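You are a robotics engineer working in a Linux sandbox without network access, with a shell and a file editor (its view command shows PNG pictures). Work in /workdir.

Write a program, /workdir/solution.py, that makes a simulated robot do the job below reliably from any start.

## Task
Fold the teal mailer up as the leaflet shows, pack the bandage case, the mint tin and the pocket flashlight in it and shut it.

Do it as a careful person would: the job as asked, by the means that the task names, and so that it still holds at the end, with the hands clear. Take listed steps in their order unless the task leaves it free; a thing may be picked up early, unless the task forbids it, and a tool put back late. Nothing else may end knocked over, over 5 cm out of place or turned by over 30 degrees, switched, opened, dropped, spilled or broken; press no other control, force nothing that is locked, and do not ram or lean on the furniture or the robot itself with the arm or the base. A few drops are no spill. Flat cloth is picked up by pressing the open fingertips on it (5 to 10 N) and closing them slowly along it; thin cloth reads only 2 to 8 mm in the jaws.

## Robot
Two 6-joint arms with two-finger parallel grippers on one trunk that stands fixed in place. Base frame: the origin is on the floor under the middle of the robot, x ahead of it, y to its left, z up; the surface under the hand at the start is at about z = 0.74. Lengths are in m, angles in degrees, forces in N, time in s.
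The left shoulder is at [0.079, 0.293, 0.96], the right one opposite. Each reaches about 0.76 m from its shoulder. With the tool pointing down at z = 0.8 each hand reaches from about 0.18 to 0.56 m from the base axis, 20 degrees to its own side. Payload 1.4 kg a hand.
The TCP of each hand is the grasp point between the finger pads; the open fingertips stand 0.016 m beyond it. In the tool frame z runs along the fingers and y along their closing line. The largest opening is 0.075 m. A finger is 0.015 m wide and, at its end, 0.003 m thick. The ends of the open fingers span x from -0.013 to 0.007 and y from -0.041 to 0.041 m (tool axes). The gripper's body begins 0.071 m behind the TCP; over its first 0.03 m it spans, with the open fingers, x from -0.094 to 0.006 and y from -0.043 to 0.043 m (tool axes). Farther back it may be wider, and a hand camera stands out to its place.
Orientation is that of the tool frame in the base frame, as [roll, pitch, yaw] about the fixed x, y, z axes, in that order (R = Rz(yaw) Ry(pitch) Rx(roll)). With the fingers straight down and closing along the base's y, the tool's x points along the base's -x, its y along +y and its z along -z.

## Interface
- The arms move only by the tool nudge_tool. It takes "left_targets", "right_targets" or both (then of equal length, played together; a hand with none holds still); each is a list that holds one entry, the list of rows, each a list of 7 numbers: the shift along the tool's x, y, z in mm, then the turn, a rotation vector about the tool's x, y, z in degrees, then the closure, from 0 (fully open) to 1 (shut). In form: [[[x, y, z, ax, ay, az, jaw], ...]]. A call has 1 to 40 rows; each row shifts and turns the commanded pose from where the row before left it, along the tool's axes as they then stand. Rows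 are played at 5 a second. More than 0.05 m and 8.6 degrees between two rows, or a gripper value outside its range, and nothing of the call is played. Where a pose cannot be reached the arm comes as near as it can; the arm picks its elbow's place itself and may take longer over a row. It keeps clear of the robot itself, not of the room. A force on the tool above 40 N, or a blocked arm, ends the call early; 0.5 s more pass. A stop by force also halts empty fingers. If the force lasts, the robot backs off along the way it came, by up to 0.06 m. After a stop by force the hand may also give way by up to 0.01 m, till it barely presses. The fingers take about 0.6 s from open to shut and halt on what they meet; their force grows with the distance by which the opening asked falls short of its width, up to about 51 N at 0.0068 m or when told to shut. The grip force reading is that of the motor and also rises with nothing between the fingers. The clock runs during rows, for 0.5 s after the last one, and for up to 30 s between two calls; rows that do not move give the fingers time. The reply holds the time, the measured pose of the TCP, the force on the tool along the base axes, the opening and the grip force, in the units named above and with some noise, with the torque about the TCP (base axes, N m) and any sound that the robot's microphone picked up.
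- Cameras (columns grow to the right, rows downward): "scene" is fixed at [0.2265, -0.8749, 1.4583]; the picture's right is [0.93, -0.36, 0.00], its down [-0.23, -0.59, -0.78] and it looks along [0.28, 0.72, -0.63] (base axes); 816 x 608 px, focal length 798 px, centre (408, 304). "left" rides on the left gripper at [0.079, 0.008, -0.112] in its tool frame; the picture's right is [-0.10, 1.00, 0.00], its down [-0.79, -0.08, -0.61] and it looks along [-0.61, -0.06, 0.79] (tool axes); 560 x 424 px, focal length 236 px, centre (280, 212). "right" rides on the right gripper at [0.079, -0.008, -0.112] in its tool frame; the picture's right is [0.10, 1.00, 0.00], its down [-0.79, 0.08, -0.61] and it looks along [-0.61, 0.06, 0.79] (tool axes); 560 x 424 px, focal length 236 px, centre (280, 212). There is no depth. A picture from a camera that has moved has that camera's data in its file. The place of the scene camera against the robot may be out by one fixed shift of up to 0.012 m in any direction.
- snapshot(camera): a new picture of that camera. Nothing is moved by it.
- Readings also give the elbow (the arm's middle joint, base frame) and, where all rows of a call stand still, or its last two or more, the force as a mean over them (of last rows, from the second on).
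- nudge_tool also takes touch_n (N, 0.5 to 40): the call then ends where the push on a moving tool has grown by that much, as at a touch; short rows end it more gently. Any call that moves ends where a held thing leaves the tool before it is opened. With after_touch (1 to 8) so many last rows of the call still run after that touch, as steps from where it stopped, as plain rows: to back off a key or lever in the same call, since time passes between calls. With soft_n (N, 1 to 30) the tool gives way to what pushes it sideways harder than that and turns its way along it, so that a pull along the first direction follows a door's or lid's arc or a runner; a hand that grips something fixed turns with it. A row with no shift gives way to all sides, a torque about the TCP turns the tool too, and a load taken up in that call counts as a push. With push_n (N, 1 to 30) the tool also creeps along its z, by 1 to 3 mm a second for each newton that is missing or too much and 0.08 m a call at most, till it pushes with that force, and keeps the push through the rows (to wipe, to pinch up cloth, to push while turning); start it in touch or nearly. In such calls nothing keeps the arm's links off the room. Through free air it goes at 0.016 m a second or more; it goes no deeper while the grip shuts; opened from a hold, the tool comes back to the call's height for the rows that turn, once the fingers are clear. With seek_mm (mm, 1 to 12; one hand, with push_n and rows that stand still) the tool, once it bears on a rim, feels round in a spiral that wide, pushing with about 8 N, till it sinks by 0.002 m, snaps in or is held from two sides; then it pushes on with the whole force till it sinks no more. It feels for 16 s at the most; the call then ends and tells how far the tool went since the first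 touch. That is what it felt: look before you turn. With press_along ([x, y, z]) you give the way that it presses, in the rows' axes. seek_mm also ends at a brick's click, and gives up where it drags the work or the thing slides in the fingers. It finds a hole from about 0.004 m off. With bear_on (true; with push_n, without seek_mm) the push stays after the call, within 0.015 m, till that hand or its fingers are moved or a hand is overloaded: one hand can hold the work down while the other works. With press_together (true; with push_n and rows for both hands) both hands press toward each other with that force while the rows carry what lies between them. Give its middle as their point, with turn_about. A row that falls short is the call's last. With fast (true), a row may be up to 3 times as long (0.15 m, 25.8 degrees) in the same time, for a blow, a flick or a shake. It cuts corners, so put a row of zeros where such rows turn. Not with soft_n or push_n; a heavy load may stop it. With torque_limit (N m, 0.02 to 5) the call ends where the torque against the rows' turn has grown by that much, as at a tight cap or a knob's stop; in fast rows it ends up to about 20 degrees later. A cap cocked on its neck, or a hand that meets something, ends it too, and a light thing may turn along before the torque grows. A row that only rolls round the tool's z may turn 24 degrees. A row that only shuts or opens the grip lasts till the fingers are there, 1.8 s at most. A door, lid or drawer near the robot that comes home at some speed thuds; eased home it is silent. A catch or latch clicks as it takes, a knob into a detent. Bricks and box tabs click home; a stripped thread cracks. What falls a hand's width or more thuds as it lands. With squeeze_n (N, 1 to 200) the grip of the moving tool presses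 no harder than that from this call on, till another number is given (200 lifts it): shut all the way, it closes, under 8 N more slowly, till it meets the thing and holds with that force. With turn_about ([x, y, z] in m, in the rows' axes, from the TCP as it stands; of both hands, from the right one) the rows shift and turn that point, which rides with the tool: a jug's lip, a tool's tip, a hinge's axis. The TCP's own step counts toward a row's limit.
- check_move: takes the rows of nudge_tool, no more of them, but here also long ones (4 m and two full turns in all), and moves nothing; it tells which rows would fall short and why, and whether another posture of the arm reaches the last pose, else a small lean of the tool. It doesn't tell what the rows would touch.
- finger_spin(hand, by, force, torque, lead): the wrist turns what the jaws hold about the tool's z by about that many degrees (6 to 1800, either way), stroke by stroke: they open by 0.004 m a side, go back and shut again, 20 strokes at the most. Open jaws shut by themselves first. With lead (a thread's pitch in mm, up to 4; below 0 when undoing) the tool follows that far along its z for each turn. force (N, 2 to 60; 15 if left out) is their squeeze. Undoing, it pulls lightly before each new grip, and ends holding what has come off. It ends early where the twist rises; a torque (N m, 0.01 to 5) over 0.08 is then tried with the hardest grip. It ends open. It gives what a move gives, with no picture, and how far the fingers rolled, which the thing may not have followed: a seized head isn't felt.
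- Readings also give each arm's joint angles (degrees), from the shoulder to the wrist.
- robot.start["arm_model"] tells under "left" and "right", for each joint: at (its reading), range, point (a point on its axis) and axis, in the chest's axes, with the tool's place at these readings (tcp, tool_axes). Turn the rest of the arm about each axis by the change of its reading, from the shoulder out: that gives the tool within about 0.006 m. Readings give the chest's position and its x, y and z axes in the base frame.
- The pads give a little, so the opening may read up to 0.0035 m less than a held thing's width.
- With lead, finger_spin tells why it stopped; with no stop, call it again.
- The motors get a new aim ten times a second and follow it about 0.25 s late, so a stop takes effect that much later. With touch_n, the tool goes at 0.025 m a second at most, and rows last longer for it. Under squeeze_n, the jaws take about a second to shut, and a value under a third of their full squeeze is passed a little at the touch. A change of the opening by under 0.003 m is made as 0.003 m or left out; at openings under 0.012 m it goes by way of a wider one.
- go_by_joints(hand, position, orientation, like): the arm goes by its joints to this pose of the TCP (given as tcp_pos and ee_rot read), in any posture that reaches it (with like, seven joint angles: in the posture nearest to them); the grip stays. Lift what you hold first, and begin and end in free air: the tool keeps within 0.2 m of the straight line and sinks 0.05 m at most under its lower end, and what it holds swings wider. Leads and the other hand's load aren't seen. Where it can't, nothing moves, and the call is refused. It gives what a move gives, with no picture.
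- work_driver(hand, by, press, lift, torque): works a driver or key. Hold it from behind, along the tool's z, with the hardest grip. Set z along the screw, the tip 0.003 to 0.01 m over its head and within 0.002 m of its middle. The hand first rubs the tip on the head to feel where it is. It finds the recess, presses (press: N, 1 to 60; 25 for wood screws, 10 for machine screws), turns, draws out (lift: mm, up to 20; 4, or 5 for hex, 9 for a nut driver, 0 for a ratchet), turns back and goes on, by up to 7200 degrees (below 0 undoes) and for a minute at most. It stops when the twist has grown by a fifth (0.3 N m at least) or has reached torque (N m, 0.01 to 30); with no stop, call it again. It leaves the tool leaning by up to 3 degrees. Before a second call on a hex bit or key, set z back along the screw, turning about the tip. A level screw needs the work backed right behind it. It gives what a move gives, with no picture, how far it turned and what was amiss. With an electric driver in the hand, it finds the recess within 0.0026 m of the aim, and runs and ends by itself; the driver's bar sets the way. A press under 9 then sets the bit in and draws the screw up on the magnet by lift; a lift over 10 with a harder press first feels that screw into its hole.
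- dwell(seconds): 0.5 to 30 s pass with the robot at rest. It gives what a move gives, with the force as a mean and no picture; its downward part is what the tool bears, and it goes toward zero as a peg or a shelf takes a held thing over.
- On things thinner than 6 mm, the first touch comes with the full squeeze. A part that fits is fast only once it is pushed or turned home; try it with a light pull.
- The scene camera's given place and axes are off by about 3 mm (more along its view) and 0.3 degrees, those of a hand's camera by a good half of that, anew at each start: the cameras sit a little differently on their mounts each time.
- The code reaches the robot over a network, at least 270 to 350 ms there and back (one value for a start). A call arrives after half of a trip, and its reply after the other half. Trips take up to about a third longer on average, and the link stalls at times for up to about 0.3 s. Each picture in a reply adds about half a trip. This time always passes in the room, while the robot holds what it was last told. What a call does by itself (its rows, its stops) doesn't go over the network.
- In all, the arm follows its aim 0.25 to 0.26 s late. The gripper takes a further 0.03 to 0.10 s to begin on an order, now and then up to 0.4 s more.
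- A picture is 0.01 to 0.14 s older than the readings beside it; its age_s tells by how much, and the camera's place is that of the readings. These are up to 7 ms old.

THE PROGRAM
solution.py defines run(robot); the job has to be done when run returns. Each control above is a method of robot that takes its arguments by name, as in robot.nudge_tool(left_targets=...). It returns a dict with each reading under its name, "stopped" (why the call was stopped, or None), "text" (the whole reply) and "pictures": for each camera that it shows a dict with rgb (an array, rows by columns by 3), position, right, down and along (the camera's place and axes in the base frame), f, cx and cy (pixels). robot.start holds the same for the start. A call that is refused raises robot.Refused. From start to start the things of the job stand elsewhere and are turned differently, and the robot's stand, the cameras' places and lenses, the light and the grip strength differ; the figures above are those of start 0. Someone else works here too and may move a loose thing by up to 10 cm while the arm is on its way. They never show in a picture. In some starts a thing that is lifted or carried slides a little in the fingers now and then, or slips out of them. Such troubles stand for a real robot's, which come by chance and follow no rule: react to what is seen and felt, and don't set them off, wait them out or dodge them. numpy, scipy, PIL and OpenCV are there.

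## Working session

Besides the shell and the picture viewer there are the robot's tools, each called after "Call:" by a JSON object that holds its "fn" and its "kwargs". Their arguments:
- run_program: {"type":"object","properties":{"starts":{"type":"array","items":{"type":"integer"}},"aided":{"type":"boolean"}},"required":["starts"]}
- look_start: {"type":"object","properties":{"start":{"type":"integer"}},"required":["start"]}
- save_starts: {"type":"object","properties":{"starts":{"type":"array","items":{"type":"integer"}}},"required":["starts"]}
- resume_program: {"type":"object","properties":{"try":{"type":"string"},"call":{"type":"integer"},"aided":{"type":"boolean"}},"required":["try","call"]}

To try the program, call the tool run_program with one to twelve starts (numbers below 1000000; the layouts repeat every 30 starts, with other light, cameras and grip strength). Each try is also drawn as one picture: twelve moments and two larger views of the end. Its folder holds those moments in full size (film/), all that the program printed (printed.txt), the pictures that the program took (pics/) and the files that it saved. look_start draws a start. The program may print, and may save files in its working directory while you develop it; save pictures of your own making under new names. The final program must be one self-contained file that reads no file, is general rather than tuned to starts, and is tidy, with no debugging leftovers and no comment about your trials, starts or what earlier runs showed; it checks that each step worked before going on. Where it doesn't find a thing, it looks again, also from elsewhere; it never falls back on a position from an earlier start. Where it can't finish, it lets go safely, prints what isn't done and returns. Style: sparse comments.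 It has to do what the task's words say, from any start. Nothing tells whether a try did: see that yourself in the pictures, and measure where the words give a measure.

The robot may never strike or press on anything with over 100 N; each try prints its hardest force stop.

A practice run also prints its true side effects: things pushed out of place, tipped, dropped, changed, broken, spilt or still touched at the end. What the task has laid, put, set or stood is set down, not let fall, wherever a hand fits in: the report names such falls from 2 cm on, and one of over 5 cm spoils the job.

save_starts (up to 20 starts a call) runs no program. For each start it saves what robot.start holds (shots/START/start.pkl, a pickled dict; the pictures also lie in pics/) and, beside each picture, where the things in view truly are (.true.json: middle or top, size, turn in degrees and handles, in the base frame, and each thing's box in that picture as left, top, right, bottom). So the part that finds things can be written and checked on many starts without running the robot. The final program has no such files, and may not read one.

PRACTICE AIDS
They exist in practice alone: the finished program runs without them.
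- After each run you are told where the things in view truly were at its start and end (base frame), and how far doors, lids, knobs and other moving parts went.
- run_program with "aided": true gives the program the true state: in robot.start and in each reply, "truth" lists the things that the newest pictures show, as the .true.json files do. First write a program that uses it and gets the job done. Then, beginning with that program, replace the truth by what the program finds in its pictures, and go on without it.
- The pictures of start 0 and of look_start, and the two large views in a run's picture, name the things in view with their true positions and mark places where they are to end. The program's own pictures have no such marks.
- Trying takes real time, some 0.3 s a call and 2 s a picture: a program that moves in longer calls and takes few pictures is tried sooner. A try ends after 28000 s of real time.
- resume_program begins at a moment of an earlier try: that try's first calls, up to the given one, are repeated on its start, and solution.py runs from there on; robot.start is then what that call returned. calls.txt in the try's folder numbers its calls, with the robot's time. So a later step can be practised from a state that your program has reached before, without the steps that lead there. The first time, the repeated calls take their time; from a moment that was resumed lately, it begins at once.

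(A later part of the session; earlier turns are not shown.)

```bash
cd /workdir; tmp/sum 12 | tail -60; tail -60 runs/135_start98/log.txt
```

```text
#### 135_start141
== clear the place 11
  TROUBLE missed the mint tin | T-7,-1,-1
  TROUBLE missed the mint tin | T-6,-3,-1
  TROUBLE missed the mint tin | T-5,-5,-1
== shut the lid 488
  CK 519 END 1004s
#### 135_start143
  again: CK 80 place the blank 139s
== close the sides 243
  STOP 293 row 3 (right hand): the held thing left the tool; the commanded 
== shut the lid 472
  CK 504 END 1025s
#### 135_start146
== close the sides 235
  STOP 283 row 8 (right hand): the held thing left the tool; the commanded 
== shut the lid 464
  CK 493 END 948s
#### 135_start147
== shut the lid 435
  CK 467 END 896s
#### 135_start148
== close the sides 242
  STOP 291 row 3 (right hand): the held thing left the tool; the commanded 
  STOP 323 row 5 (left hand): the held thing left the tool; the commanded p
== shut the lid 478
  CK 509 END 1006s
#### 135_start149
== fold the front wall 46
  TROUBLE the front wall slipped | T+10,-4,-1
  again: CK 63 fold the front 114s
== close the sides 222
  STOP 271 row 3 (right hand): the held thing left the tool; the commanded 
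== shut the lid 450
  CK 480 END 938s
#### 135_start95
== close the sides 244
  STOP 295 row 3 (right hand): the held thing left the tool; the commanded 
  STOP 296 row 1 (right hand): the held thing left the tool; the commanded 
  STOP 297 row 2 (right hand): the held thing left the tool; the commanded 
  STOP 322 row 3 (left hand): the held thing left the tool; the commanded p
  STOP 329 row 7 (left hand): the force on the tool passed its limit at 42 
  TROUBLE stopped in row 7 (left hand): the force on the too | T-1,+6,+4 LIW=105 LWT=75
  again: CK 352 rolled 670s
  TROUBLE the side is not rolled in | T+3,+3,+1 BW=91 LBE=89 LFE=90 LIW=127
  again: CK 373 rolled 708s
  TROUBLE the side is not rolled in | T+3,+6,+2 LBE=92 LFE=92
  CK 379 GAVE UP 720s
#### 135_start98
== close the sides 215
  STOP 262 row 3 (right hand): the held thing left the tool; the commanded 
  STOP 265 row 3 (right hand): the held thing left the tool; the commanded 
  STOP 267 row 7 (right hand): the held thing left the tool; the commanded 
  STOP 296 row 6 (left hand): the held thing left the tool; the commanded p
  EXTRA 299 left hand out of reach, approached as far as the arm can row 1 (row 1: the arm would meet the robot's body; short by 0.006 m and 1.0 degrees
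  EXTRA 300 left hand out of reach, approached as far as the arm can row 1 (row 1: the arm would meet the robot's body; short by 0.02 m and 4.0 degrees)
  TROUBLE a pose is out of reach | T+2,+5,+1 LFE=90 LIW=90 LWT=90
  EXTRA 301 left hand out of reach, approached as far as the arm can row 1 (row 1: the arm would meet the robot's body; short by 0.017 m and 3.0 degrees
  CK 301 GAVE UP 602s
  a pose is out of reach | T+2,+5,+1
  pinch (1,-2,3) 2.2 | T-6,+5,+1 LBE=100
  swung (6,-4,6) | T-8,+6,+2 BW=48 LBE=77
look 224 glance 0.0% (389,16,-91) back=48 lbe=76 | T-6,+6,+2
  pinch (1,3,1) 2.2 | T-5,+6,+2 RBE=100
  swung (1,-0,-3) | T-6,+6,+2 BW=92
look 233 glance 0.2% (389,17,-91) back=92 | T-6,+5,+2
  pinch (-3,-1,-1) 2.2 | T-6,+5,+2
CK 240 raised 486s
look 244 glance 0.0% (404,17,-90) back=85 | T-6,+6,+2 BW=85
  follow (187,19,42) (1,-1,-4) 17.8 | T-6,+7,+1 RBE=97 RIW=60 ROW=13 RWT=9
  follow (167,15,69) (-1,3,1) 36.7 | T-8,+8,-0 RIW=57 ROW=34
  follow (129,15,96) (2,3,-1) 56.3 | T-8,+8,-0 ROW=59
  follow (84,14,101) (-0,4,4) 63.4 | T-8,+8,-0 RIW=48 ROW=87 RWT=6
  follow (57,17,100) (-0,1,1) 63.4 | T-8,+8,-0 RIW=59 ROW=90 RWT=9
  follow (46,2,54) (3,16,11) 57.4 | T-9,+8,-0 RIW=107 RWT=12
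  follow (45,3,55) (4,15,10) 57.4 | T-9,+8,-0
  follow (49,13,59) (-0,5,6) 57.4 | T-6,+6,+2 RWT=9
  follow (63,18,41) (0,-0,1) 40.3 | T-4,+6,+2 LLW=-3 RBE=94 RIW=129
  follow (78,16,33) (7,2,-2) 29.2 | T-5,+6,+2 RBE=90 RFE=90 RIW=139 RWT=13
  follow (81,17,32) (4,1,-2) 29.2 | T-5,+6,+2
  in (1,-4,-2) 29.2 | T-5,+6,+2
CK 257 rolled 514s
  pinched 14 (99,-39,83) tab 92.7,3.7 o90.4 t53 g12.2/5 F1,-2,19 FW90 BW87
  pinched 19 (99,-39,82) tab 96.8,2.8 o90.4 t60 g9.0/7 F0,-2,22 FW90 BW87
STOP 262 row 3 (right hand): the held thing left the tool; the commanded 
  gap 9.5 tab 96.8,3.1 o90.4 t58 g8.3/47 F-1,-2,6 FW90 BW87
STOP 265 row 3 (right hand): the held thing left the tool; the commanded 
  gap 9.8 tab 95.8,3.0 o90.4 t58 g10.3/4 F0,-1,3 FW90 BW87
STOP 267 row 7 (right hand): the held thing left the tool; the commanded 
EXTRA 268 heard click, click
  press 31 30.0 tab 95.7,0.5 o89.6 t82 g13.9/0 F-3,2,28 FW90 BW87
  press 33 35.0 tab 96.8,-0.3 o89.6 t88 g13.7/0 F-4,3,31 FW90 BW87
  ear (8,-2,5) | T-5,+8,+5 BW=90 LBE=98 RIW=90 RWT=90
CK 273 right 552s
  anchor left (3,-0,2)
look 278 glance 0.1% (403,17,-90) back=89 lbe=94 rbe=90 ro=90 rt=90 ri=90 | T-3,+8,+4 t1
  follow (-191,22,39) (3,-4,-3) 17.1 | T-2,+7,+3 t1 LIW=49 LOW=11 LWT=8
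  follow (-167,19,72) (-1,-1,-2) 37.3 | T-2,+7,+3 t1 LOW=39
  follow (-128,11,91) (-3,7,4) 56.2 | T-2,+7,+3 t1 LIW=40 LOW=69 LWT=5
  follow (-85,13,99) (2,5,5) 63.2 | T-1,+7,+3 t1 LIW=44 LOW=90
  follow (-57,23,106) (0,-5,-4) 63.2 | T-1,+7,+3 t1 LIW=55 LWT=10
  follow (-50,4,50) (1,14,15) 57.4 | T-1,+6,+3 LIW=110
  follow (-48,5,52) (-1,13,14) 57.6 | T-1,+6,+3
  follow (-48,7,52) (-1,11,13) 57.8 | T-1,+6,+3
  follow (-64,14,37) (0,4,5) 39.8 | T-0,+6,+2 LBE=95 LIW=133
  follow (-79,17,30) (-5,1,1) 29.9 | T+1,+5,+2 LBE=90 LIW=139 LWT=15
  in (1,5,1) 29.9 | T+1,+5,+2
CK 289 rolled 578s
  pinched 14 (-101,-37,85) tab 96.8,2.7 o90.3 t62 g9.2/10 F1,-4,24 FW90 BW90
  gap 9.5 tab 97.0,2.7 o90.3 t62 g8.5/46 F0,-2,4 FW90 BW90
  gap 9.8 tab 94.9,3.1 o90.4 t57 g10.4/3 F0,-1,2 FW90 BW90
STOP 296 row 6 (left hand): the held thing left the tool; the commanded p
EXTRA 296 heard click, click
  press 31 30.0 tab 96.8,-0.5 o89.6 t90 g12.4/0 F-2,2,29 FW90 BW90
EXTRA 299 left hand out of reach, approached as far as the arm can row 1 (row 1: the arm would meet the robot's body; short by 0.006 m and 1.0 degrees)
EXTRA 300 left hand out of reach, approached as far as the arm can row 1 (row 1: the arm would meet the robot's body; short by 0.02 m and 4.0 degrees)
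TROUBLE a pose is out of reach | T+2,+5,+1 LFE=90 LIW=90 LWT=90
EXTRA 301 left hand out of reach, approached as far as the arm can row 1 (row 1: the arm would meet the robot's body; short by 0.017 m and 3.0 degrees)
CK 301 GAVE UP 602s
a pose is out of reach | T+2,+5,+1
```

```bash
cd /workdir; wc -l src/*.py
```

```text
  110 src/a_geo.py
  126 src/b_vis.py
  186 src/c_bot.py
  309 src/d_fold.py
   71 src/dbg.py
  142 src/e_items.py
  128 src/f_job.py
 1072 total
```

```bash
cd /workdir; cat src/c_bot.py
```

```text
STIFFNESS=np.radians([80,80,80,10,10,10.])*1000
FRICTION=V(.28,.65,.55,.35,.42,.38)
SIZES={'left':6,'right':6,'box':3,'scene':6,'left mount':3,'right mount':3,**dict.fromkeys(CREASES,1)}
AT={name:np.arange(end-size,end) for (name,size),end in zip(SIZES.items(),np.cumsum(list(SIZES.values())))}
CAMERAS=('scene',*HANDS)
class Trouble(Exception):
    """A step didn't go as planned."""
class Goal:
    """True pose of the TCP, jaw closure, the force to put on the work and the tool point that puts it."""
    def __init__(s,p,R,jaw,F=(0,0,0),point=(0,0,16)): s.p=V(*p);s.R=R;s.jaw=jaw;s.F=V(*F);s.point=V(*point)
    def tip(s): return s.p+s.R@s.point
    def toward(s,other,u):
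        R=s.R@rv(logR(s.R.T@other.R)*u);point=s.point+(other.point-s.point)*u
        return Goal(s.tip()+(other.tip()-s.tip())*u-R@point,R,s.jaw+(other.jaw-s.jaw)*u,s.F+(other.F-s.F)*u,point)
    def but(s,shift=(0,0,0),jaw=None,F=None): return Goal(s.p+shift,s.R,s.jaw if jaw is None else jaw,s.F if F is None else F,s.point)
    def slack(s): return s.but(F=(0,0,0))
def aim(tip,along,plate,jaw=1,finger=None,F=(0,0,0),depth=16):
    """Goal with the fingers along one direction and their plates toward another; finger picks one of the two tips."""
    z=unit(along);x=unit(z*(plate@z)-plate);R=np.stack([x,np.cross(z,x),z],1)
    point=V(0,0 if finger is None else np.sign(finger@R[:,1])*(1-jaw)*37.5,depth)
    return Goal(tip-R@point,R,jaw,F,point)
class Command:
    """What an arm was last told: pose, joint angles, the way friction acts, a correction, and the goal behind it."""
    def __init__(s,pose,q,drag,trim,goal): s.pose,s.q,s.drag,s.trim,s.goal=pose,q,drag,trim,goal
class Bot:
    """Moves the soft arms to true poses, and tracks joint errors, cameras, box and creases in one Kalman filter."""
    def __init__(s,robot):
        s.robot=robot;s.last=robot.start;s.clicks=0;s.leaflet=None;s.held={};s.cmd={};s.adrift=set()
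        s.white={name:white_level(picture) for name,picture in robot.start['pictures'].items()}
        s.chain={h:Chain(robot.start['arm_model'][h],V(*s.last['chest position'])*1000) for h in HANDS}
        s.x=np.zeros(sum(SIZES.values()));s.P=np.eye(len(s.x))*.1;s.doubt('scene',(8,8,8,0,0,0))
        for h in HANDS: s.doubt(h,(1,1.5,2,2.5,1.5,2));s.doubt(h+' mount',1.5);s.resync(h,1-s.opening(h)/75)
    def call(s,control,**arguments):
        try: reply=getattr(s.robot,control)(**arguments)
        except s.robot.Refused as error: raise Trouble(str(error)) from error
        if 'left_tcp_pos' in reply: s.last=reply
        s.clicks+=str(reply.get('heard','')).count('click')
        return reply
    def reading(s,h): return V(*s.last[h+'_tcp_pos'])*1000,Rotation.from_euler('xyz',s.last[h+'_ee_rot'],degrees=True).as_matrix()
    def joints(s,h): return s.chain[h].solve(*s.reading(h),V(*s.last[h+'_joint angles'])[Chain.MOVING])[0]
    def true(s,h): return s.chain[h].pose(s.joints(h)+s.x[AT[h]])
    def force(s,h): return V(*s.last.get(h+'_mean force',s.last[h+'_contact_force']))
    def opening(s,h): return s.last[h+'_opening']*1000
    def goal(s,h): return s.cmd[h].goal
    def lag(s,h): p,R=s.true(h);return s.goal(h).tip()-p-R@s.goal(h).point
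    def box(s): return s.x[AT['box']]
    def off(s,target): return V(*(s.box()-target)[:2],wrap(s.box()[2]-target[2]))
    def angle(s,crease): return s.x[AT[crease][0]]
    def angles(s): return dict(zip(CREASES,s.x[-len(CREASES):]))
    def tip_in_box(s,h): return (s.goal(h).tip()-s.lag(h)-posed((0,0,0),s.box()))@Rz(s.box()[2])
    def resync(s,h,jaw): s.cmd[h]=Command(s.reading(h),s.joints(h),np.zeros(6),np.zeros(6),Goal(*s.true(h),jaw))
    def doubt(s,name,sigma,value=None):
        i=AT[name]
        if value is not None: s.x[i]=value;s.P[i,:]=0;s.P[:,i]=0
        s.P[i,i]+=np.square(sigma)
    def at(s,h,point,along=(0,0,-1),plate=(0,1,0),jaw=1,finger=None,F=(0,0,0),depth=16):
        """Goal in the box's frame, written for the right hand and mirrored for the left."""
        M=Rz(s.box()[2])*V(SIDE[h],1,1)
        return aim(posed((0,0,0),s.box())+M@point,M@along,M@plate,jaw,None if finger is None else M@finger,M@F,depth)
    def margin(s,h,goal):
        """Degrees that the joints have to spare at a goal; below zero where it is out of reach."""
        chain=s.chain[h];q,error=chain.solve(goal.p,goal.R,V(-heading(goal.p-chain.points[0]),25,85,65,90,0))
        return min(chain.margin(q),q[2]-28)-10*error
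    def command(s,h,before,goal):
        """Aim beyond the goal by what the joints give under its force and their friction."""
        chain,offset=s.chain[h],s.x[AT[h]];q=chain.nearest(goal.p,goal.R,before.q+offset)-offset
        drag=np.clip(before.drag+(q-before.q)/.25,-1,1);trim=before.trim*np.exp(-np.abs(q-before.q).max()/15)
        J=chain.jacobian(q+offset)[2];torque=np.degrees(J[:3].T@goal.F)+J[3:].T@np.cross(goal.R@goal.point,goal.F)
        told=q+torque/STIFFNESS+drag*FRICTION+trim
        s.log_limit(h,told,goal)
        return Command(chain.pose(np.clip(told,chain.range[:,0]+1,chain.range[:,1]-1)),q,drag,trim,goal)
    def plan(s,ways,step,turn):
        """One command per row and hand, the hands keeping pace from goal to goal."""
        plans={h:[s.cmd[h]] for h in ways}
        for i in range(max(map(len,ways.values()))):
            legs={h:(plans[h][-1].goal,way[min(i,len(way)-1)]) for h,way in ways.items()}
            n=max(max(norm(b.p-a.p)/step,norm(logR(a.R.T@b.R))/turn,norm(b.F-a.F)/4,abs(b.jaw-a.jaw)*3,1) for a,b in legs.values());n=int(np.ceil(n-1e-6))
            for k in range(n):
                new={h:s.command(h,plans[h][-1],a.toward(b,(k+1)/n)) for h,(a,b) in legs.items()};old={h:plans[h][-1].pose for h in ways}
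                shifts={h:(c.pose[0]-old[h][0],logR(old[h][1].T@c.pose[1])) for h,c in new.items()}
                m=int(max(max(norm(d)/48,norm(w)/8.4) for d,w in shifts.values()))+1
                for h,c in new.items():
                    for u in np.arange(1,m+1)/m: plans[h].append(Command((old[h][0]+shifts[h][0]*u,old[h][1]@rv(shifts[h][1]*u)),c.q,c.drag,c.trim,c.goal))
        return plans
    def move(s,ways,step=30,turn=7,hold=0,carrying=False,resumes=5,**options):
        """Take the hands through their goals. Card that leaves the fingers ends the move only when carrying."""
        plans={h:plan+plan[-1:]*hold for h,plan in s.plan(ways,step,turn).items()}
        def row(a,b):
            (p0,R0),(p1,R1)=a.pose,b.pose
            return np.r_[R0.T@(p1-p0),logR(R0.T@R1),np.clip(b.goal.jaw,0,1)].round(5).tolist()
        for first in range(0,max(map(len,plans.values()))-1,40):
            parts={h:plan[first:first+41] for h,plan in plans.items()}
            reply=s.call('nudge_tool',**{h+'_targets':[list(map(row,part,part[1:]))] for h,part in parts.items()},**options)
            short={h:str(v) for h in ways for k,v in reply.items() if k.startswith(h+' hand out of reach')};stop=reply['stopped'] or ''
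            last=min(map(int,re.findall(r'row (\d+)',' '.join([stop,*short.values()]))),default=40)
            idle={h:[s.goal(h)] for h in HANDS if stop and h not in ways}
            for h,part in parts.items():
                s.cmd[h]=part[min(last,len(part)-1)];s.doubt(h,.05+.25*np.minimum(np.abs(s.cmd[h].q-part[0].q)/10,1))
            for h in HANDS if stop else short: s.resync(h,s.goal(h).jaw);s.adrift.add(h)
            if not stop and not short: continue
            misses=re.findall(r'short by ([\d.]+) m and ([\d.]+)',' '.join(short.values()))
            if stop and(carrying or 'held thing left' not in stop): raise Trouble(stop)
            if not resumes or any(float(m)>.015 or float(a)>15 for m,a in misses): raise Trouble('a pose is out of reach')
            rest={h:[c.goal for c in plan[first+last+1:] or plan[-1:]*bool(stop)] for h,plan in plans.items()}
            return s.move({**rest,**idle},step,turn,0,carrying,resumes-1,**options) if all(rest.values()) else None
    def anchor(s,h):
        """A stop leaves the commanded pose uncertain; in free air, an absolute move makes it known again."""
        if h not in s.adrift: return
        p,R=s.cmd[h].pose;s.adrift.remove(h);s.log('  anchor',h,s.lag(h))
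        s.call('go_by_joints',hand=h,position=(p/1000).tolist(),orientation=Rotation.from_matrix(R).as_euler('xyz',degrees=True).tolist(),like=list(s.last[h+'_joint angles']))
    def settle(s,h,tolerance=1.,tries=2):
        for _ in range(tries):
            if norm(s.lag(h))<=tolerance: return
            c=s.cmd[h];error=c.q-s.joints(h);c.trim=c.trim+np.clip(error,-1,1)*.7;c.drag=np.clip(c.drag+error/1.2,-1,1)
            s.move({h:[c.goal]})
    def view(s,name):
        view=View(name,s.call('snapshot',camera=name)['pictures'][name],s.white[name])
        if name in HANDS:
            view.q=s.joints(name);p,R=s.chain[name].pose(view.q);view.p0=R.T@(view.p0-p);view.R0=R.T@view.R0
        view.R,view.p=s.camera(view,s.x);return view
    def camera(s,view,x):
        error=x[AT[view.name]]
        if view.name=='scene': return rv(error[3:])@view.R0,view.p0+error[:3]
        p,R=s.chain[view.name].pose(view.q+error);return R@view.R0,p+R@(view.p0+x[AT[view.name+' mount']])
    def from_box(s,view,x):
        R,p=s.camera(view,x);B=Rz(x[AT['box']][2]);return B.T@R,B.T@(p-posed((0,0,0),x[AT['box']]))
    def match(s,view,x,radius):
        """Distances in pixels from the expected silhouette to the edges seen, and how they change with the state."""
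        def angles(x): return dict(zip(CREASES,x[-len(CREASES):]))
        names,flat,pixels,normals=outline(view,s.from_box(view,x),angles(x));offsets,found=find_edges(view,pixels,normals,radius)
        names,flat,normals,pixels=names[found],flat[found],normals[found],(pixels+offsets[:,None]*normals)[found];X=fold(names,flat,angles(x))
        def errors(y,X): return ((view.project(X,s.from_box(view,y))[0]-pixels)*normals).sum(1)
        error=errors(x,X);J=np.zeros((len(error),len(x)))
        for name in('box',view.name,view.name+' mount',*CREASES):
            for i in AT.get(name,()):
                y=x.copy();y[i]+=.02;J[:,i]=(errors(y,fold(names,flat,angles(y)) if name in CREASES else X)-error)/.02
        return error,J
    def refine(s,views,radii=(16,10,6,4,3,3)):
        x=s.x.copy();prior=np.linalg.inv(s.P)
        for radius in radii:
            error,J=map(np.concatenate,zip(*(s.match(view,x,radius) for view in views)));dx=0*x
            for scale in(radius/2,radius/4,radius/5):
                weight=1/(1+((error+J@dx)/scale)**2)**2/max(1.2,radius/2.5)**2
                H=J.T@(J*weight[:,None])+prior;dx=-np.linalg.solve(H,J.T@(weight*error)+prior@(x-s.x))
            x+=dx
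        s.x,s.P=x,np.linalg.inv(H)
        for view in views: view.R,view.p=s.camera(view,x)
    def card_evidence(s,view):
        """Evidence for card at half size, without the leaflet's teal drawings."""
        evidence=cv2.resize(view.evidence('card')[1:-1,1:-1],(round(view.w/2),round(view.h/2)),interpolation=cv2.INTER_AREA)
        if s.leaflet is not None:
            pixels,depth=view.project(posed(on_leaflet(np.linspace(20,420,9),np.linspace(0,300,7)),s.leaflet))
            if (depth>60).sum()>2: cv2.fillConvexPoly(evidence,cv2.convexHull(np.int32(pixels[depth>60]/2)),0)
        return evidence
    def stray(s,views):
        """Share of the teal in the views that lies off the expected card."""
        seen=off=0
        for view in views:
            teal=s.card_evidence(view)>.7;mask=silhouette(view,s.from_box(view,s.x),s.angles(),.5)[0]
            seen+=teal.sum();off+=(teal&(cv2.dilate(mask,np.ones((5,5),np.uint8))==0)).sum()
        return off/(seen+200)
    def scan(s,views,crease):
        """Try all angles of a crease, and take another than the expected one where the views speak for it."""
        seen=[(view,s.from_box(view,s.x),s.card_evidence(view)) for view in views];now=s.angles()
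        def score(choice): return sum((silhouette(view,pose,{**now,**choice},.5)[0]*e).sum()/200 for view,pose,e in seen)
        def change(choice): return max(abs(a-now[name]) for name,a in choice.items())
        best=max(choices(crease),key=lambda choice:score(choice)-change(choice)/60)
        if change(best)>8 and score(best)-score({})>.4:
            s.log('  scan',crease,now[crease],V(*best.values()),score(best)-score({}))
            for name,a in best.items(): s.doubt(name,5,a)
    def search(s,views):
        s.doubt('box',(8,8,3),seek(views,'card',weighted(card_points(s.angles(),40)),s.box(),(120,120,30),(12,12,5),pull=.0005)[0])
    def look(s,*cameras,creases=(),search=True):
        """Update the filter from new pictures. Where they don't fit it, search for the box and the named creases."""
        views=[s.view(name) for name in cameras];before=s.x.copy(),s.P.copy();s.refine(views);stray=s.stray(views)
        if search and stray>.012:
            first=s.x,s.P;s.x,s.P=before;s.search(views)
            for crease in creases: s.scan(views,crease)
            s.refine(views);s.log('  searched',stray,s.stray(views),s.box())
            if s.stray(views)>.7*stray: s.x,s.P=first
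        for view in views: view.R,view.p=s.camera(view,s.x)
        known=s.angles()
        for crease in creases: s.scan(views,crease)
        if known!=s.angles(): s.refine(views)
        s.show(views)
        return views
```

```bash
cd /workdir; sed -n 1,175p src/d_fold.py
```

```text
CLOSING_POSE=V(405,20,-90);WING_POSE={'right':V(418,0,-102),'left':V(418,0,-78)}
def lean(forward=0,inward=0):
    """Direction of the fingers, tipped toward the lid and toward the box's middle."""
    return unit([-np.tan(np.radians(inward)),np.tan(np.radians(forward)),-1])
def turned(a): return V(-sind(a),cosd(a),0)
def on_tuck(lid,tuck,off=0): return lid_corner(lid)+44*swung(lid+tuck)+(CARD/2+off)*swung(lid+tuck-90)
class Flap:
    """A flat panel as one finger raises it, in the plane square to its crease."""
    def __init__(s,bot,h,name,crease,outward,length,plate,skew,stiffness):
        s.bot,s.h,s.name,s.length,s.plate,s.skew,s.stiffness=bot,h,name,length,plate,V(*skew),stiffness
        s.crease,s.outward=V(*crease,0),V(*outward,0)
    def at(s,r,z,F=(0,0),tilt=.22,jaw=0,swing=0):
        return s.bot.at(s.h,s.crease+s.outward*r+UP*z,s.skew-UP-s.outward*tilt,turned(s.plate+swing),jaw,s.outward,s.outward*F[0]+UP*F[1])
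    def finger(s):
        d=s.bot.tip_in_box(s.h)*V(SIDE[s.h],1,1)-s.crease;d=V(d@s.outward,d[2]);return norm(d),heading(d)
class Folder(Bot):
    """The folds. Each is written for the right hand, in the box's frame."""
    pressed=False
    def park(s,*hands):
        ways={}
        for h in hands or HANDS:
            rest=Goal((330,s.box()[1]-230*SIDE[h],TABLE+180),Rz(20*SIDE[h])@DOWN,1);now=s.goal(h).slack()
            ways[h]=[now.but(UP*max(0,TABLE+130-now.p[2])),rest.but(jaw=now.jaw),rest]
        s.move(ways,step=45)
        for h in ways: s.anchor(h)
    def back_off(s,h):
        """Take the load off, let go and back away along the fingers."""
        now=Goal(*s.true(h),s.goal(h).jaw);free=now.but(jaw=max(0,1-(s.opening(h)+40)/75));s.held.pop(h,None)
        s.move({h:[now,free,free,free,free]+[free.but(70*unit(2*UP-now.R[:,2]))]*bool(now.p[2]<TABLE+200)},step=15,squeeze_n=40)
    def hold(s,h,x,y,force,plate=20,forward=5,inward=25):
        def over(z,F=0): return s.at(h,(x,y,CARD+z),lean(forward,inward),turned(plate),F=-F*UP)
        s.held[h]=over(0,force);s.move({h:[over(88),over(14),over(6),over(2),over(0),s.held[h]]})
    def release(s,h,up=90):
        now=s.goal(h).slack();s.held.pop(h,None);return [now,now.but(UP*up)]
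    def work(s,h,way,**options):
        """One hand works while the other, pressing the card down, takes up half of its sideways push."""
        if OTHER[h] not in s.held: return s.move({h:way},**options)
        held=s.held[OTHER[h]];working,holding=[],[]
        for goal in way:
            F=goal.F*V(1,1,0);line=unit((held.tip()-goal.tip())*V(1,1,0))
            if F@line>.75*norm(F)>0: F=F+.7*(line*(F@F)/(F@line)-F)
            working.append(goal.but(F=F+goal.F*UP));holding.append(held.but(F=held.F*UP-F/2))
        s.move({h:working,OTHER[h]:holding},**options)
    def follow(s,h,way,tolerance=7,limit=22,**options):
        """Along a way on which the card resists, making up for the lag as it shows."""
        extra=np.zeros(3)
        for i in range(0,len(way),2):
            part=way[i:i+2]
            for _ in range(3):
                s.work(h,[goal.but(F=goal.F+extra) for goal in part],hold=1,**options);lag=s.lag(h);part=part[-1:]
                s.log('  follow',s.tip_in_box(h),lag@Rz(s.box()[2]),s.opening(h),s.ang())
                extra=extra*.8+.15*lag;extra*=min(1,4/(norm(extra)+1e-9))
                if norm(lag)<tolerance: break
            if norm(lag)>limit: raise Trouble('the card is stuck')
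    def lift(s,flap,top=65,thrust=(6,6,4.5,2.7,2.7,2.7),rock=0):
        """Press a finger pad against the panel's edge and take it up by friction."""
        h,L,P=flap.h,flap.length,flap.at;push=thrust[0]
        def on_edge(a): return P(*(ray(a)*(L-2)-V(0,1)),ray(a+90)*(flap.stiffness+.5)*min(a/12,1)-ray(a)*np.interp(a,(0,15,30,50,65,80),thrust),.22-rock*max(0,a-10)/70)
        for _ in range(3):
            s.move({h:[P(L+8,80),P(L+8,12)]},step=45);s.glance(h);s.move({h:[P(L+7,5)]});s.settle(h,2.5)
            s.work(h,[P(L+7,0),P(L+7,0,(0,-5)),P(L+7,0,(0,-5)),P(L,0,(-push,-5))],step=4,hold=2);r,a=flap.finger();s.log('  push',V(r-L,a),s.ang())
            if r>L-14:
                s.work(h,[P(L,0,(-push,-2))]+[on_edge(a) for a in(0,2,4,6,9,12,16,21,27,34,42,50,58,top)],step=50,hold=1);r,a=flap.finger();s.log('  lift',V(r-L,a),s.ang())
            clear=ray(max(a,0)*.45)*L+V(10,12);s.work(h,[s.goal(h).slack(),P(*clear),P(clear[0],85)]);s.doubt('box',(3,3,1.5));s.doubt(flap.name,6,max(0,.5*(a-12)))
            s.glance(h,flap.name)
            if s.angle(flap.name)>11: return
        raise Trouble(f'the {flap.name} could not be lifted')
    def sweep(s,flap,rest,flat,press,swing=0,seconds=1):
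        """Reach under a raised panel and lay it over flat, so that it springs back to upright."""
        h,L,P,k=flap.h,flap.length,flap.at,flap.stiffness;r=L-19;angles=[a for a in(80,94,108,126,144,162) if a<flat-10];rest=min(rest,55);depth=min(19,L*sind(rest)-3)
        def under(u,load=1):
            a=rest+(66-rest)*u;F=ray(a+90)*1.15*min(1,.3+4*u)-ray(a)*(1.25-u)
            return P(*(ray(a)*(L-3)-ray(66)*(depth+(16-depth)*u*u)),F*k*load,.45,.45)
        def over(a,f=1): return P(*(ray(a)*r+V(0,(a-90)/45*CARD)),ray(a+90)*f*k*(1.1+a/250),.45-max(0,a-90)/300,.45,swing*np.clip((a-90)/45,0,1))
        def outside(z,gap=8): return P(L*cosd(rest)+gap,z,tilt=.45,jaw=.45)
        s.move({h:[outside(110,20),outside(L*sind(rest)+8,12)]},step=45);s.glance(h);s.move({h:[outside(max(4,L*sind(rest)-17))]},step=5)
        s.work(h,[under(0,0),under(0)]+[under(u) for u in np.arange(1,11)/10],step=15,hold=1);s.log('  under',V(*flap.finger()),s.lag(h),s.ang())
        down=over(flat).but(F=unit(over(flat).F)*press).but((over(flat).tip()-P(0,0).tip())*press/200)
        s.work(h,[over(a) for a in angles]+[down],step=15);s.call('dwell',seconds=seconds);s.log('  flat',V(*flap.finger()),s.ang())
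        s.work(h,[over(a,(a-90)/120) for a in(162,144,126,108)]+[P(0,r,tilt=.45,jaw=.45),P(20,L+25,tilt=.45,jaw=.45)],step=25);s.doubt('box',(3,3,1.5))
    def pry(s,h):
        """One fingertip holds the base down; the other, in the notch, grips the front wall's edge and turns it up."""
        def P(wall,tilt,gap,F=0,share=1,out=(0,0),jaw=None):
            edge=V(-61.5,CARD/2)+V(-cosd(wall),sind(wall))*61.8-V(sind(wall),cosd(wall))*CARD/2+out
            goal=s.at(h,(1.5,*edge),(0,-sind(wall+tilt),-cosd(wall+tilt)),(-1,0,0),1-gap/75,(0,-1,0))
            return Goal(goal.p,goal.R,jaw or goal.jaw,-F*UP,goal.point*V(1,2*share-1,1))
        def near(*out,F=0): return P(0,-6,75,F,out=out)
        top=max([21]+[a for a in range(24,43,3) if s.margin(h,P(a,-2,60))>2])
        s.move({h:[near(-4,90),near(-4,14)]},step=45);s.glance(h);s.move({h:[near(-6,7)]});s.settle(h,1.5,3)
        s.move({h:[near(-6,1),near(-4,0,F=3),near(-2,0,F=8)]},step=4,hold=1)
        def rocked(u,gap): return P(0,8*u-6,gap,8+8*min(1,2*u),max(0,1-u))
        for u in np.arange(.4,.9,.12):
            s.move({h:[rocked(0,s.opening(h))]*2+[rocked(0,68)]*3+[rocked(u,68)]*3+[rocked(u,54)]},hold=4,squeeze_n=9);gap=s.opening(h)+1;s.log('  pry',u,gap,s.tip_in_box(h),s.ang())
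            if gap>58: break
        else: raise Trouble('missed the edge of the front wall')
        s.move({h:[P(a,-2,gap,16,-.25,jaw=.5) for a in np.linspace(max(2,8*u-3),top,12)]},hold=1);s.call('dwell',seconds=12);s.log('  pried',top,s.opening(h),s.lag(h),s.ang())
        if s.opening(h)<42: raise Trouble('the front wall slipped')
        free=P(top,-2,gap,4,0).but(jaw=0);s.move({h:[free,free,free.slack(),free.slack().but(UP*30),P(10,0,75,out=(0,70))]},squeeze_n=50)
        s.doubt('front',2,.58*(top-12));s.doubt('box',(6,3,1.5));s.park(h);s.look(*CAMERAS,creases=['front'])
    def fold_front(s):
        h='left' if s.box()[1]>15 else 'right'
        if s.angle('front')<5: s.pry(h)
        s.check('pried');s.hold(OTHER[h],5,37,17,plate=55,inward=36,forward=-8)
        s.sweep(Flap(s,h,'front',(42,-61.5),(0,-1),70.5,90,(-.3,0,0),3.5),s.angle('front'),165,25,25,20);s.move({OTHER[h]:s.release(OTHER[h])});s.doubt('front',5,90)
        for h in HANDS: s.doubt(h+' front ear',8,-40)
    def fold_back_ear(s,h):
        flap=Flap(s,h,h+' back ear',(99.8,92),(1,0),58.2,0,(0,.15,0),1.2);s.hold(OTHER[h],45,35,15)
        if s.angle(h+' back ear')<12: s.lift(flap)
        s.sweep(flap,s.angle(h+' back ear'),180,6);s.move({OTHER[h]:s.release(OTHER[h])});s.doubt(h+' back ear',5,92)
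    def fold_front_ear(s,h):
        """Pinch the standing ear and roll the wrist until it lies against the front wall."""
        ear=h+' front ear';s.hold(OTHER[h],56,26,12,forward=-5,inward=28)
        def P(b,v=50,jaw=1,wall=None):
            a=wall or min(s.angle('front'),88 if b>0 else 99);up,inward=V(0,-cosd(a),sind(a)),V(0,sind(a),cosd(a))
            def along(b): return V(cosd(b),0,0)+inward*sind(b)
            return s.at(h,V(99.8,-61.5,CARD/2)+up*v+along(b)*37,-up,along(max(b,10)),jaw)
        s.move({h:[P(s.angle(ear),130,.2),P(s.angle(ear),90,.2)]},step=45);s.glance(h,ear);b=s.angle(ear);first=max(b,8)
        s.move({h:[P(b,85,.2),P(b,52,.2),P((b+first-8)/2,50,.6),P(first,50,.7),P(first)]},hold=2,squeeze_n=200);s.log('  pinched',s.opening(h),s.ang())
        if not 1<s.opening(h)<4.5: raise Trouble('missed the ear')
        way=[P(b) for b in np.arange(176,first,-8)[::-1]];s.move({h:way[:-3]},turn=8.2)
        with suppress(Trouble): s.move({h:way[-3:]},turn=8.2,resumes=0)
        s.call('dwell',seconds=15);s.log('  swept',s.opening(h),s.ang())
        s.move({h:[P(b) for b in range(160,95,-8)]+[P(95,wall=93),P(95,wall=93),P(95,wall=89),P(93,50,.7,89),P(92,110,.7,89)]},turn=8.2)
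        s.move({OTHER[h]:s.release(OTHER[h])});s.doubt(ear,5,90);s.doubt('front',3);s.doubt('box',(3,3,1.5))
    def curl_side(s,h):
        """Lift the side strip by its end, with a thrust that bends the last crease and spares the top one."""
        s.hold(OTHER[h],10,5,15);s.lift(Flap(s,h,h+' inner',(177,5),(1,0),74,0,(0,.2,0),1.9),71,(7,10,11,9,6,4.5),.4)
        s.move({OTHER[h]:s.release(OTHER[h])});s.doubt(h+' top',1.5);s.doubt(h+' outer',3)
    def on_ear(s,h,wall,lag,ear,jaw=1,out=0,F=(0,0,0)):
        """The fingers on both faces of a back ear, with the tool's tilt lag degrees behind the back wall's."""
        v=V(0,cosd(wall),sind(wall));u=V(cosd(ear),0,0)+V(0,-sind(wall),cosd(wall))*sind(ear);d=u*cosd(lag)+v*sind(lag)
        return s.at(h,V(99.8,61.5,CARD/2)+v*np.interp(lag,(0,50),(34,37))+u*np.interp(lag,(0,50),(27,35))+d*out,-d,v,jaw,F=F)
    def take_ear(s,h,lag):
        def P(jaw,out=0,lag=lag): return s.on_ear(h,s.angle('back'),lag,s.angle(h+' back ear'),jaw,out)
        near=P(.42,38,lag-4).but(UP*24);s.move({h:[near.but(UP*50),near]},step=40);s.glance(h)
        s.move({h:[P(.42,35),P(.42)]});s.settle(h);s.move({h:[P(1)]},hold=3,squeeze_n=200);s.log('  pinch',s.lag(h),s.opening(h),s.ang())
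        if not 1<s.opening(h)<4.5: raise Trouble('missed the ear')
    def leave_ear(s,h):
        now=s.goal(h).slack();s.held.pop(h,None)
        s.move({h:[now,now.but(jaw=.55),now.but(jaw=.55),now.but(UP*12-20*now.R[:,2],.55),now.but(UP*45-30*now.R[:,2],.55)]});s.doubt(h+' back ear',2)
    def swing_back(s,h,lag,top,ear):
        walls,ears=np.linspace(s.angle('back'),top,7),np.interp(range(7),(0,3),(s.angle(h+' back ear'),ear))
        s.move({h:[s.on_ear(h,wall,lag,e,F=-3*UP) for wall,e in zip(walls,ears)]},hold=1,turn=5,carrying=True);s.log('  swung',s.lag(h),s.ang())
        s.x[AT['box'][:2]]-=s.lag(h)[:2];s.doubt('box',(3,3,2));s.doubt('back',3,top);s.doubt(h+' back ear',3,ear)
    def slide(s,target,grips):
        """Slide the box to a pose by what the hands hold; grips gives their goals at the box's present pose."""
        start,shift,ways=s.box(),-s.off(target),[]
        for u in np.linspace(0,1,5): s.x[AT['box']]=start+shift*u;ways.append(grips())
        s.move({h:[goals[h] for goals in ways] for h in ways[0]},step=20,turn=4,hold=1);s.doubt('box',(5,5,3))
    def raise_back(s):
        """The hands take turns at the back ears; the left one ends holding the wall upright."""
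        if s.angle('back')<38: s.take_ear('left',-7);s.swing_back('left',-7,50,76);s.take_ear('right',45);s.leave_ear('left')
        else: s.take_ear('right',45)
        s.swing_back('right',45,92,s.angle('right back ear'));s.take_ear('left',50)
        s.slide(CLOSING_POSE,lambda:{h:s.on_ear(h,s.angle('back'),lag,s.angle(h+' back ear'),F=-2*UP) for h,lag in zip(HANDS,(50,45))});s.leave_ear('right')
        s.hold_back(85)
    def turn_ear_in(s,h):
        """Let go of the ear and nudge it inward: one that stands out over the side strip would keep that down."""
        loose=s.goal(h).but(jaw=.8);s.move({h:[loose,loose,loose.slack()]+[s.on_ear(h,89,50,ear,.8) for ear in(112,112,94)]});s.log('  ear',s.lag(h),s.ang())
        s.leave_ear(h);s.doubt(h+' back ear',2,94)
    def hold_back(s,wall):
        s.held['left']=s.on_ear('left',wall,50,s.angle('left back ear'),F=-9*UP);s.move({'left':[s.held['left']]},hold=1);s.doubt('back',2,wall+1)
    def roll_way(s,h):
        """One finger leads the side strip up, over the ears and down inside; the other backs the wall."""
        a0,bend0=s.angle(h+' outer'),s.angle(h+' top')+s.angle(h+' inner')
        def P(p,tilt,gap,F=(0,0)): return s.at(h,(p[0],18,p[1]),(-sind(tilt)*cosd(40),sind(40),-cosd(tilt)*cosd(40)),(0,1,0),1-gap/75,(-1,0,0),(F[0],0,F[1]))
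        def between(p,q,F): return P(p,-heading(q-p),norm(q-p),F)
        def face(a,bend,r): return V(103.2,CARD/2)+76*ray(a)+r*ray(a+bend)-3*ray(a+bend+90)
        bent=max(60,bend0+5);edge,low=face(a0,bend0,74),face(a0,bent,23);rise=[]
        come=[P((200,150),20,10),P(edge+(25,60),35,8),P(edge+(22,10),45,8),P((max(edge[0],low[0])+10,low[1]),45,8)]
        for u in np.linspace(0,1,9):
            a,bend=a0+(90-a0)*u,bent+(66-bent)*u;p,F=face(a,bend,23+29*u*u),ray(a+bend+75)*2
            rise.append(P(p,45,8+55*min(1,1.4*u),F) if u<1 else between(p,V(105,60),F))
        inside=((178,52,57,4),(195,51,48,6),(210,49,40,7),(225,47,33,8),(240,46,29,8),(255,45,26,7))
        return come,rise,[between(V(99,73+3*(a<200))+ray(a)*r-ray(a+90)*3,V(104.5,z),(-3,-F)) for a,r,z,F in inside]
```

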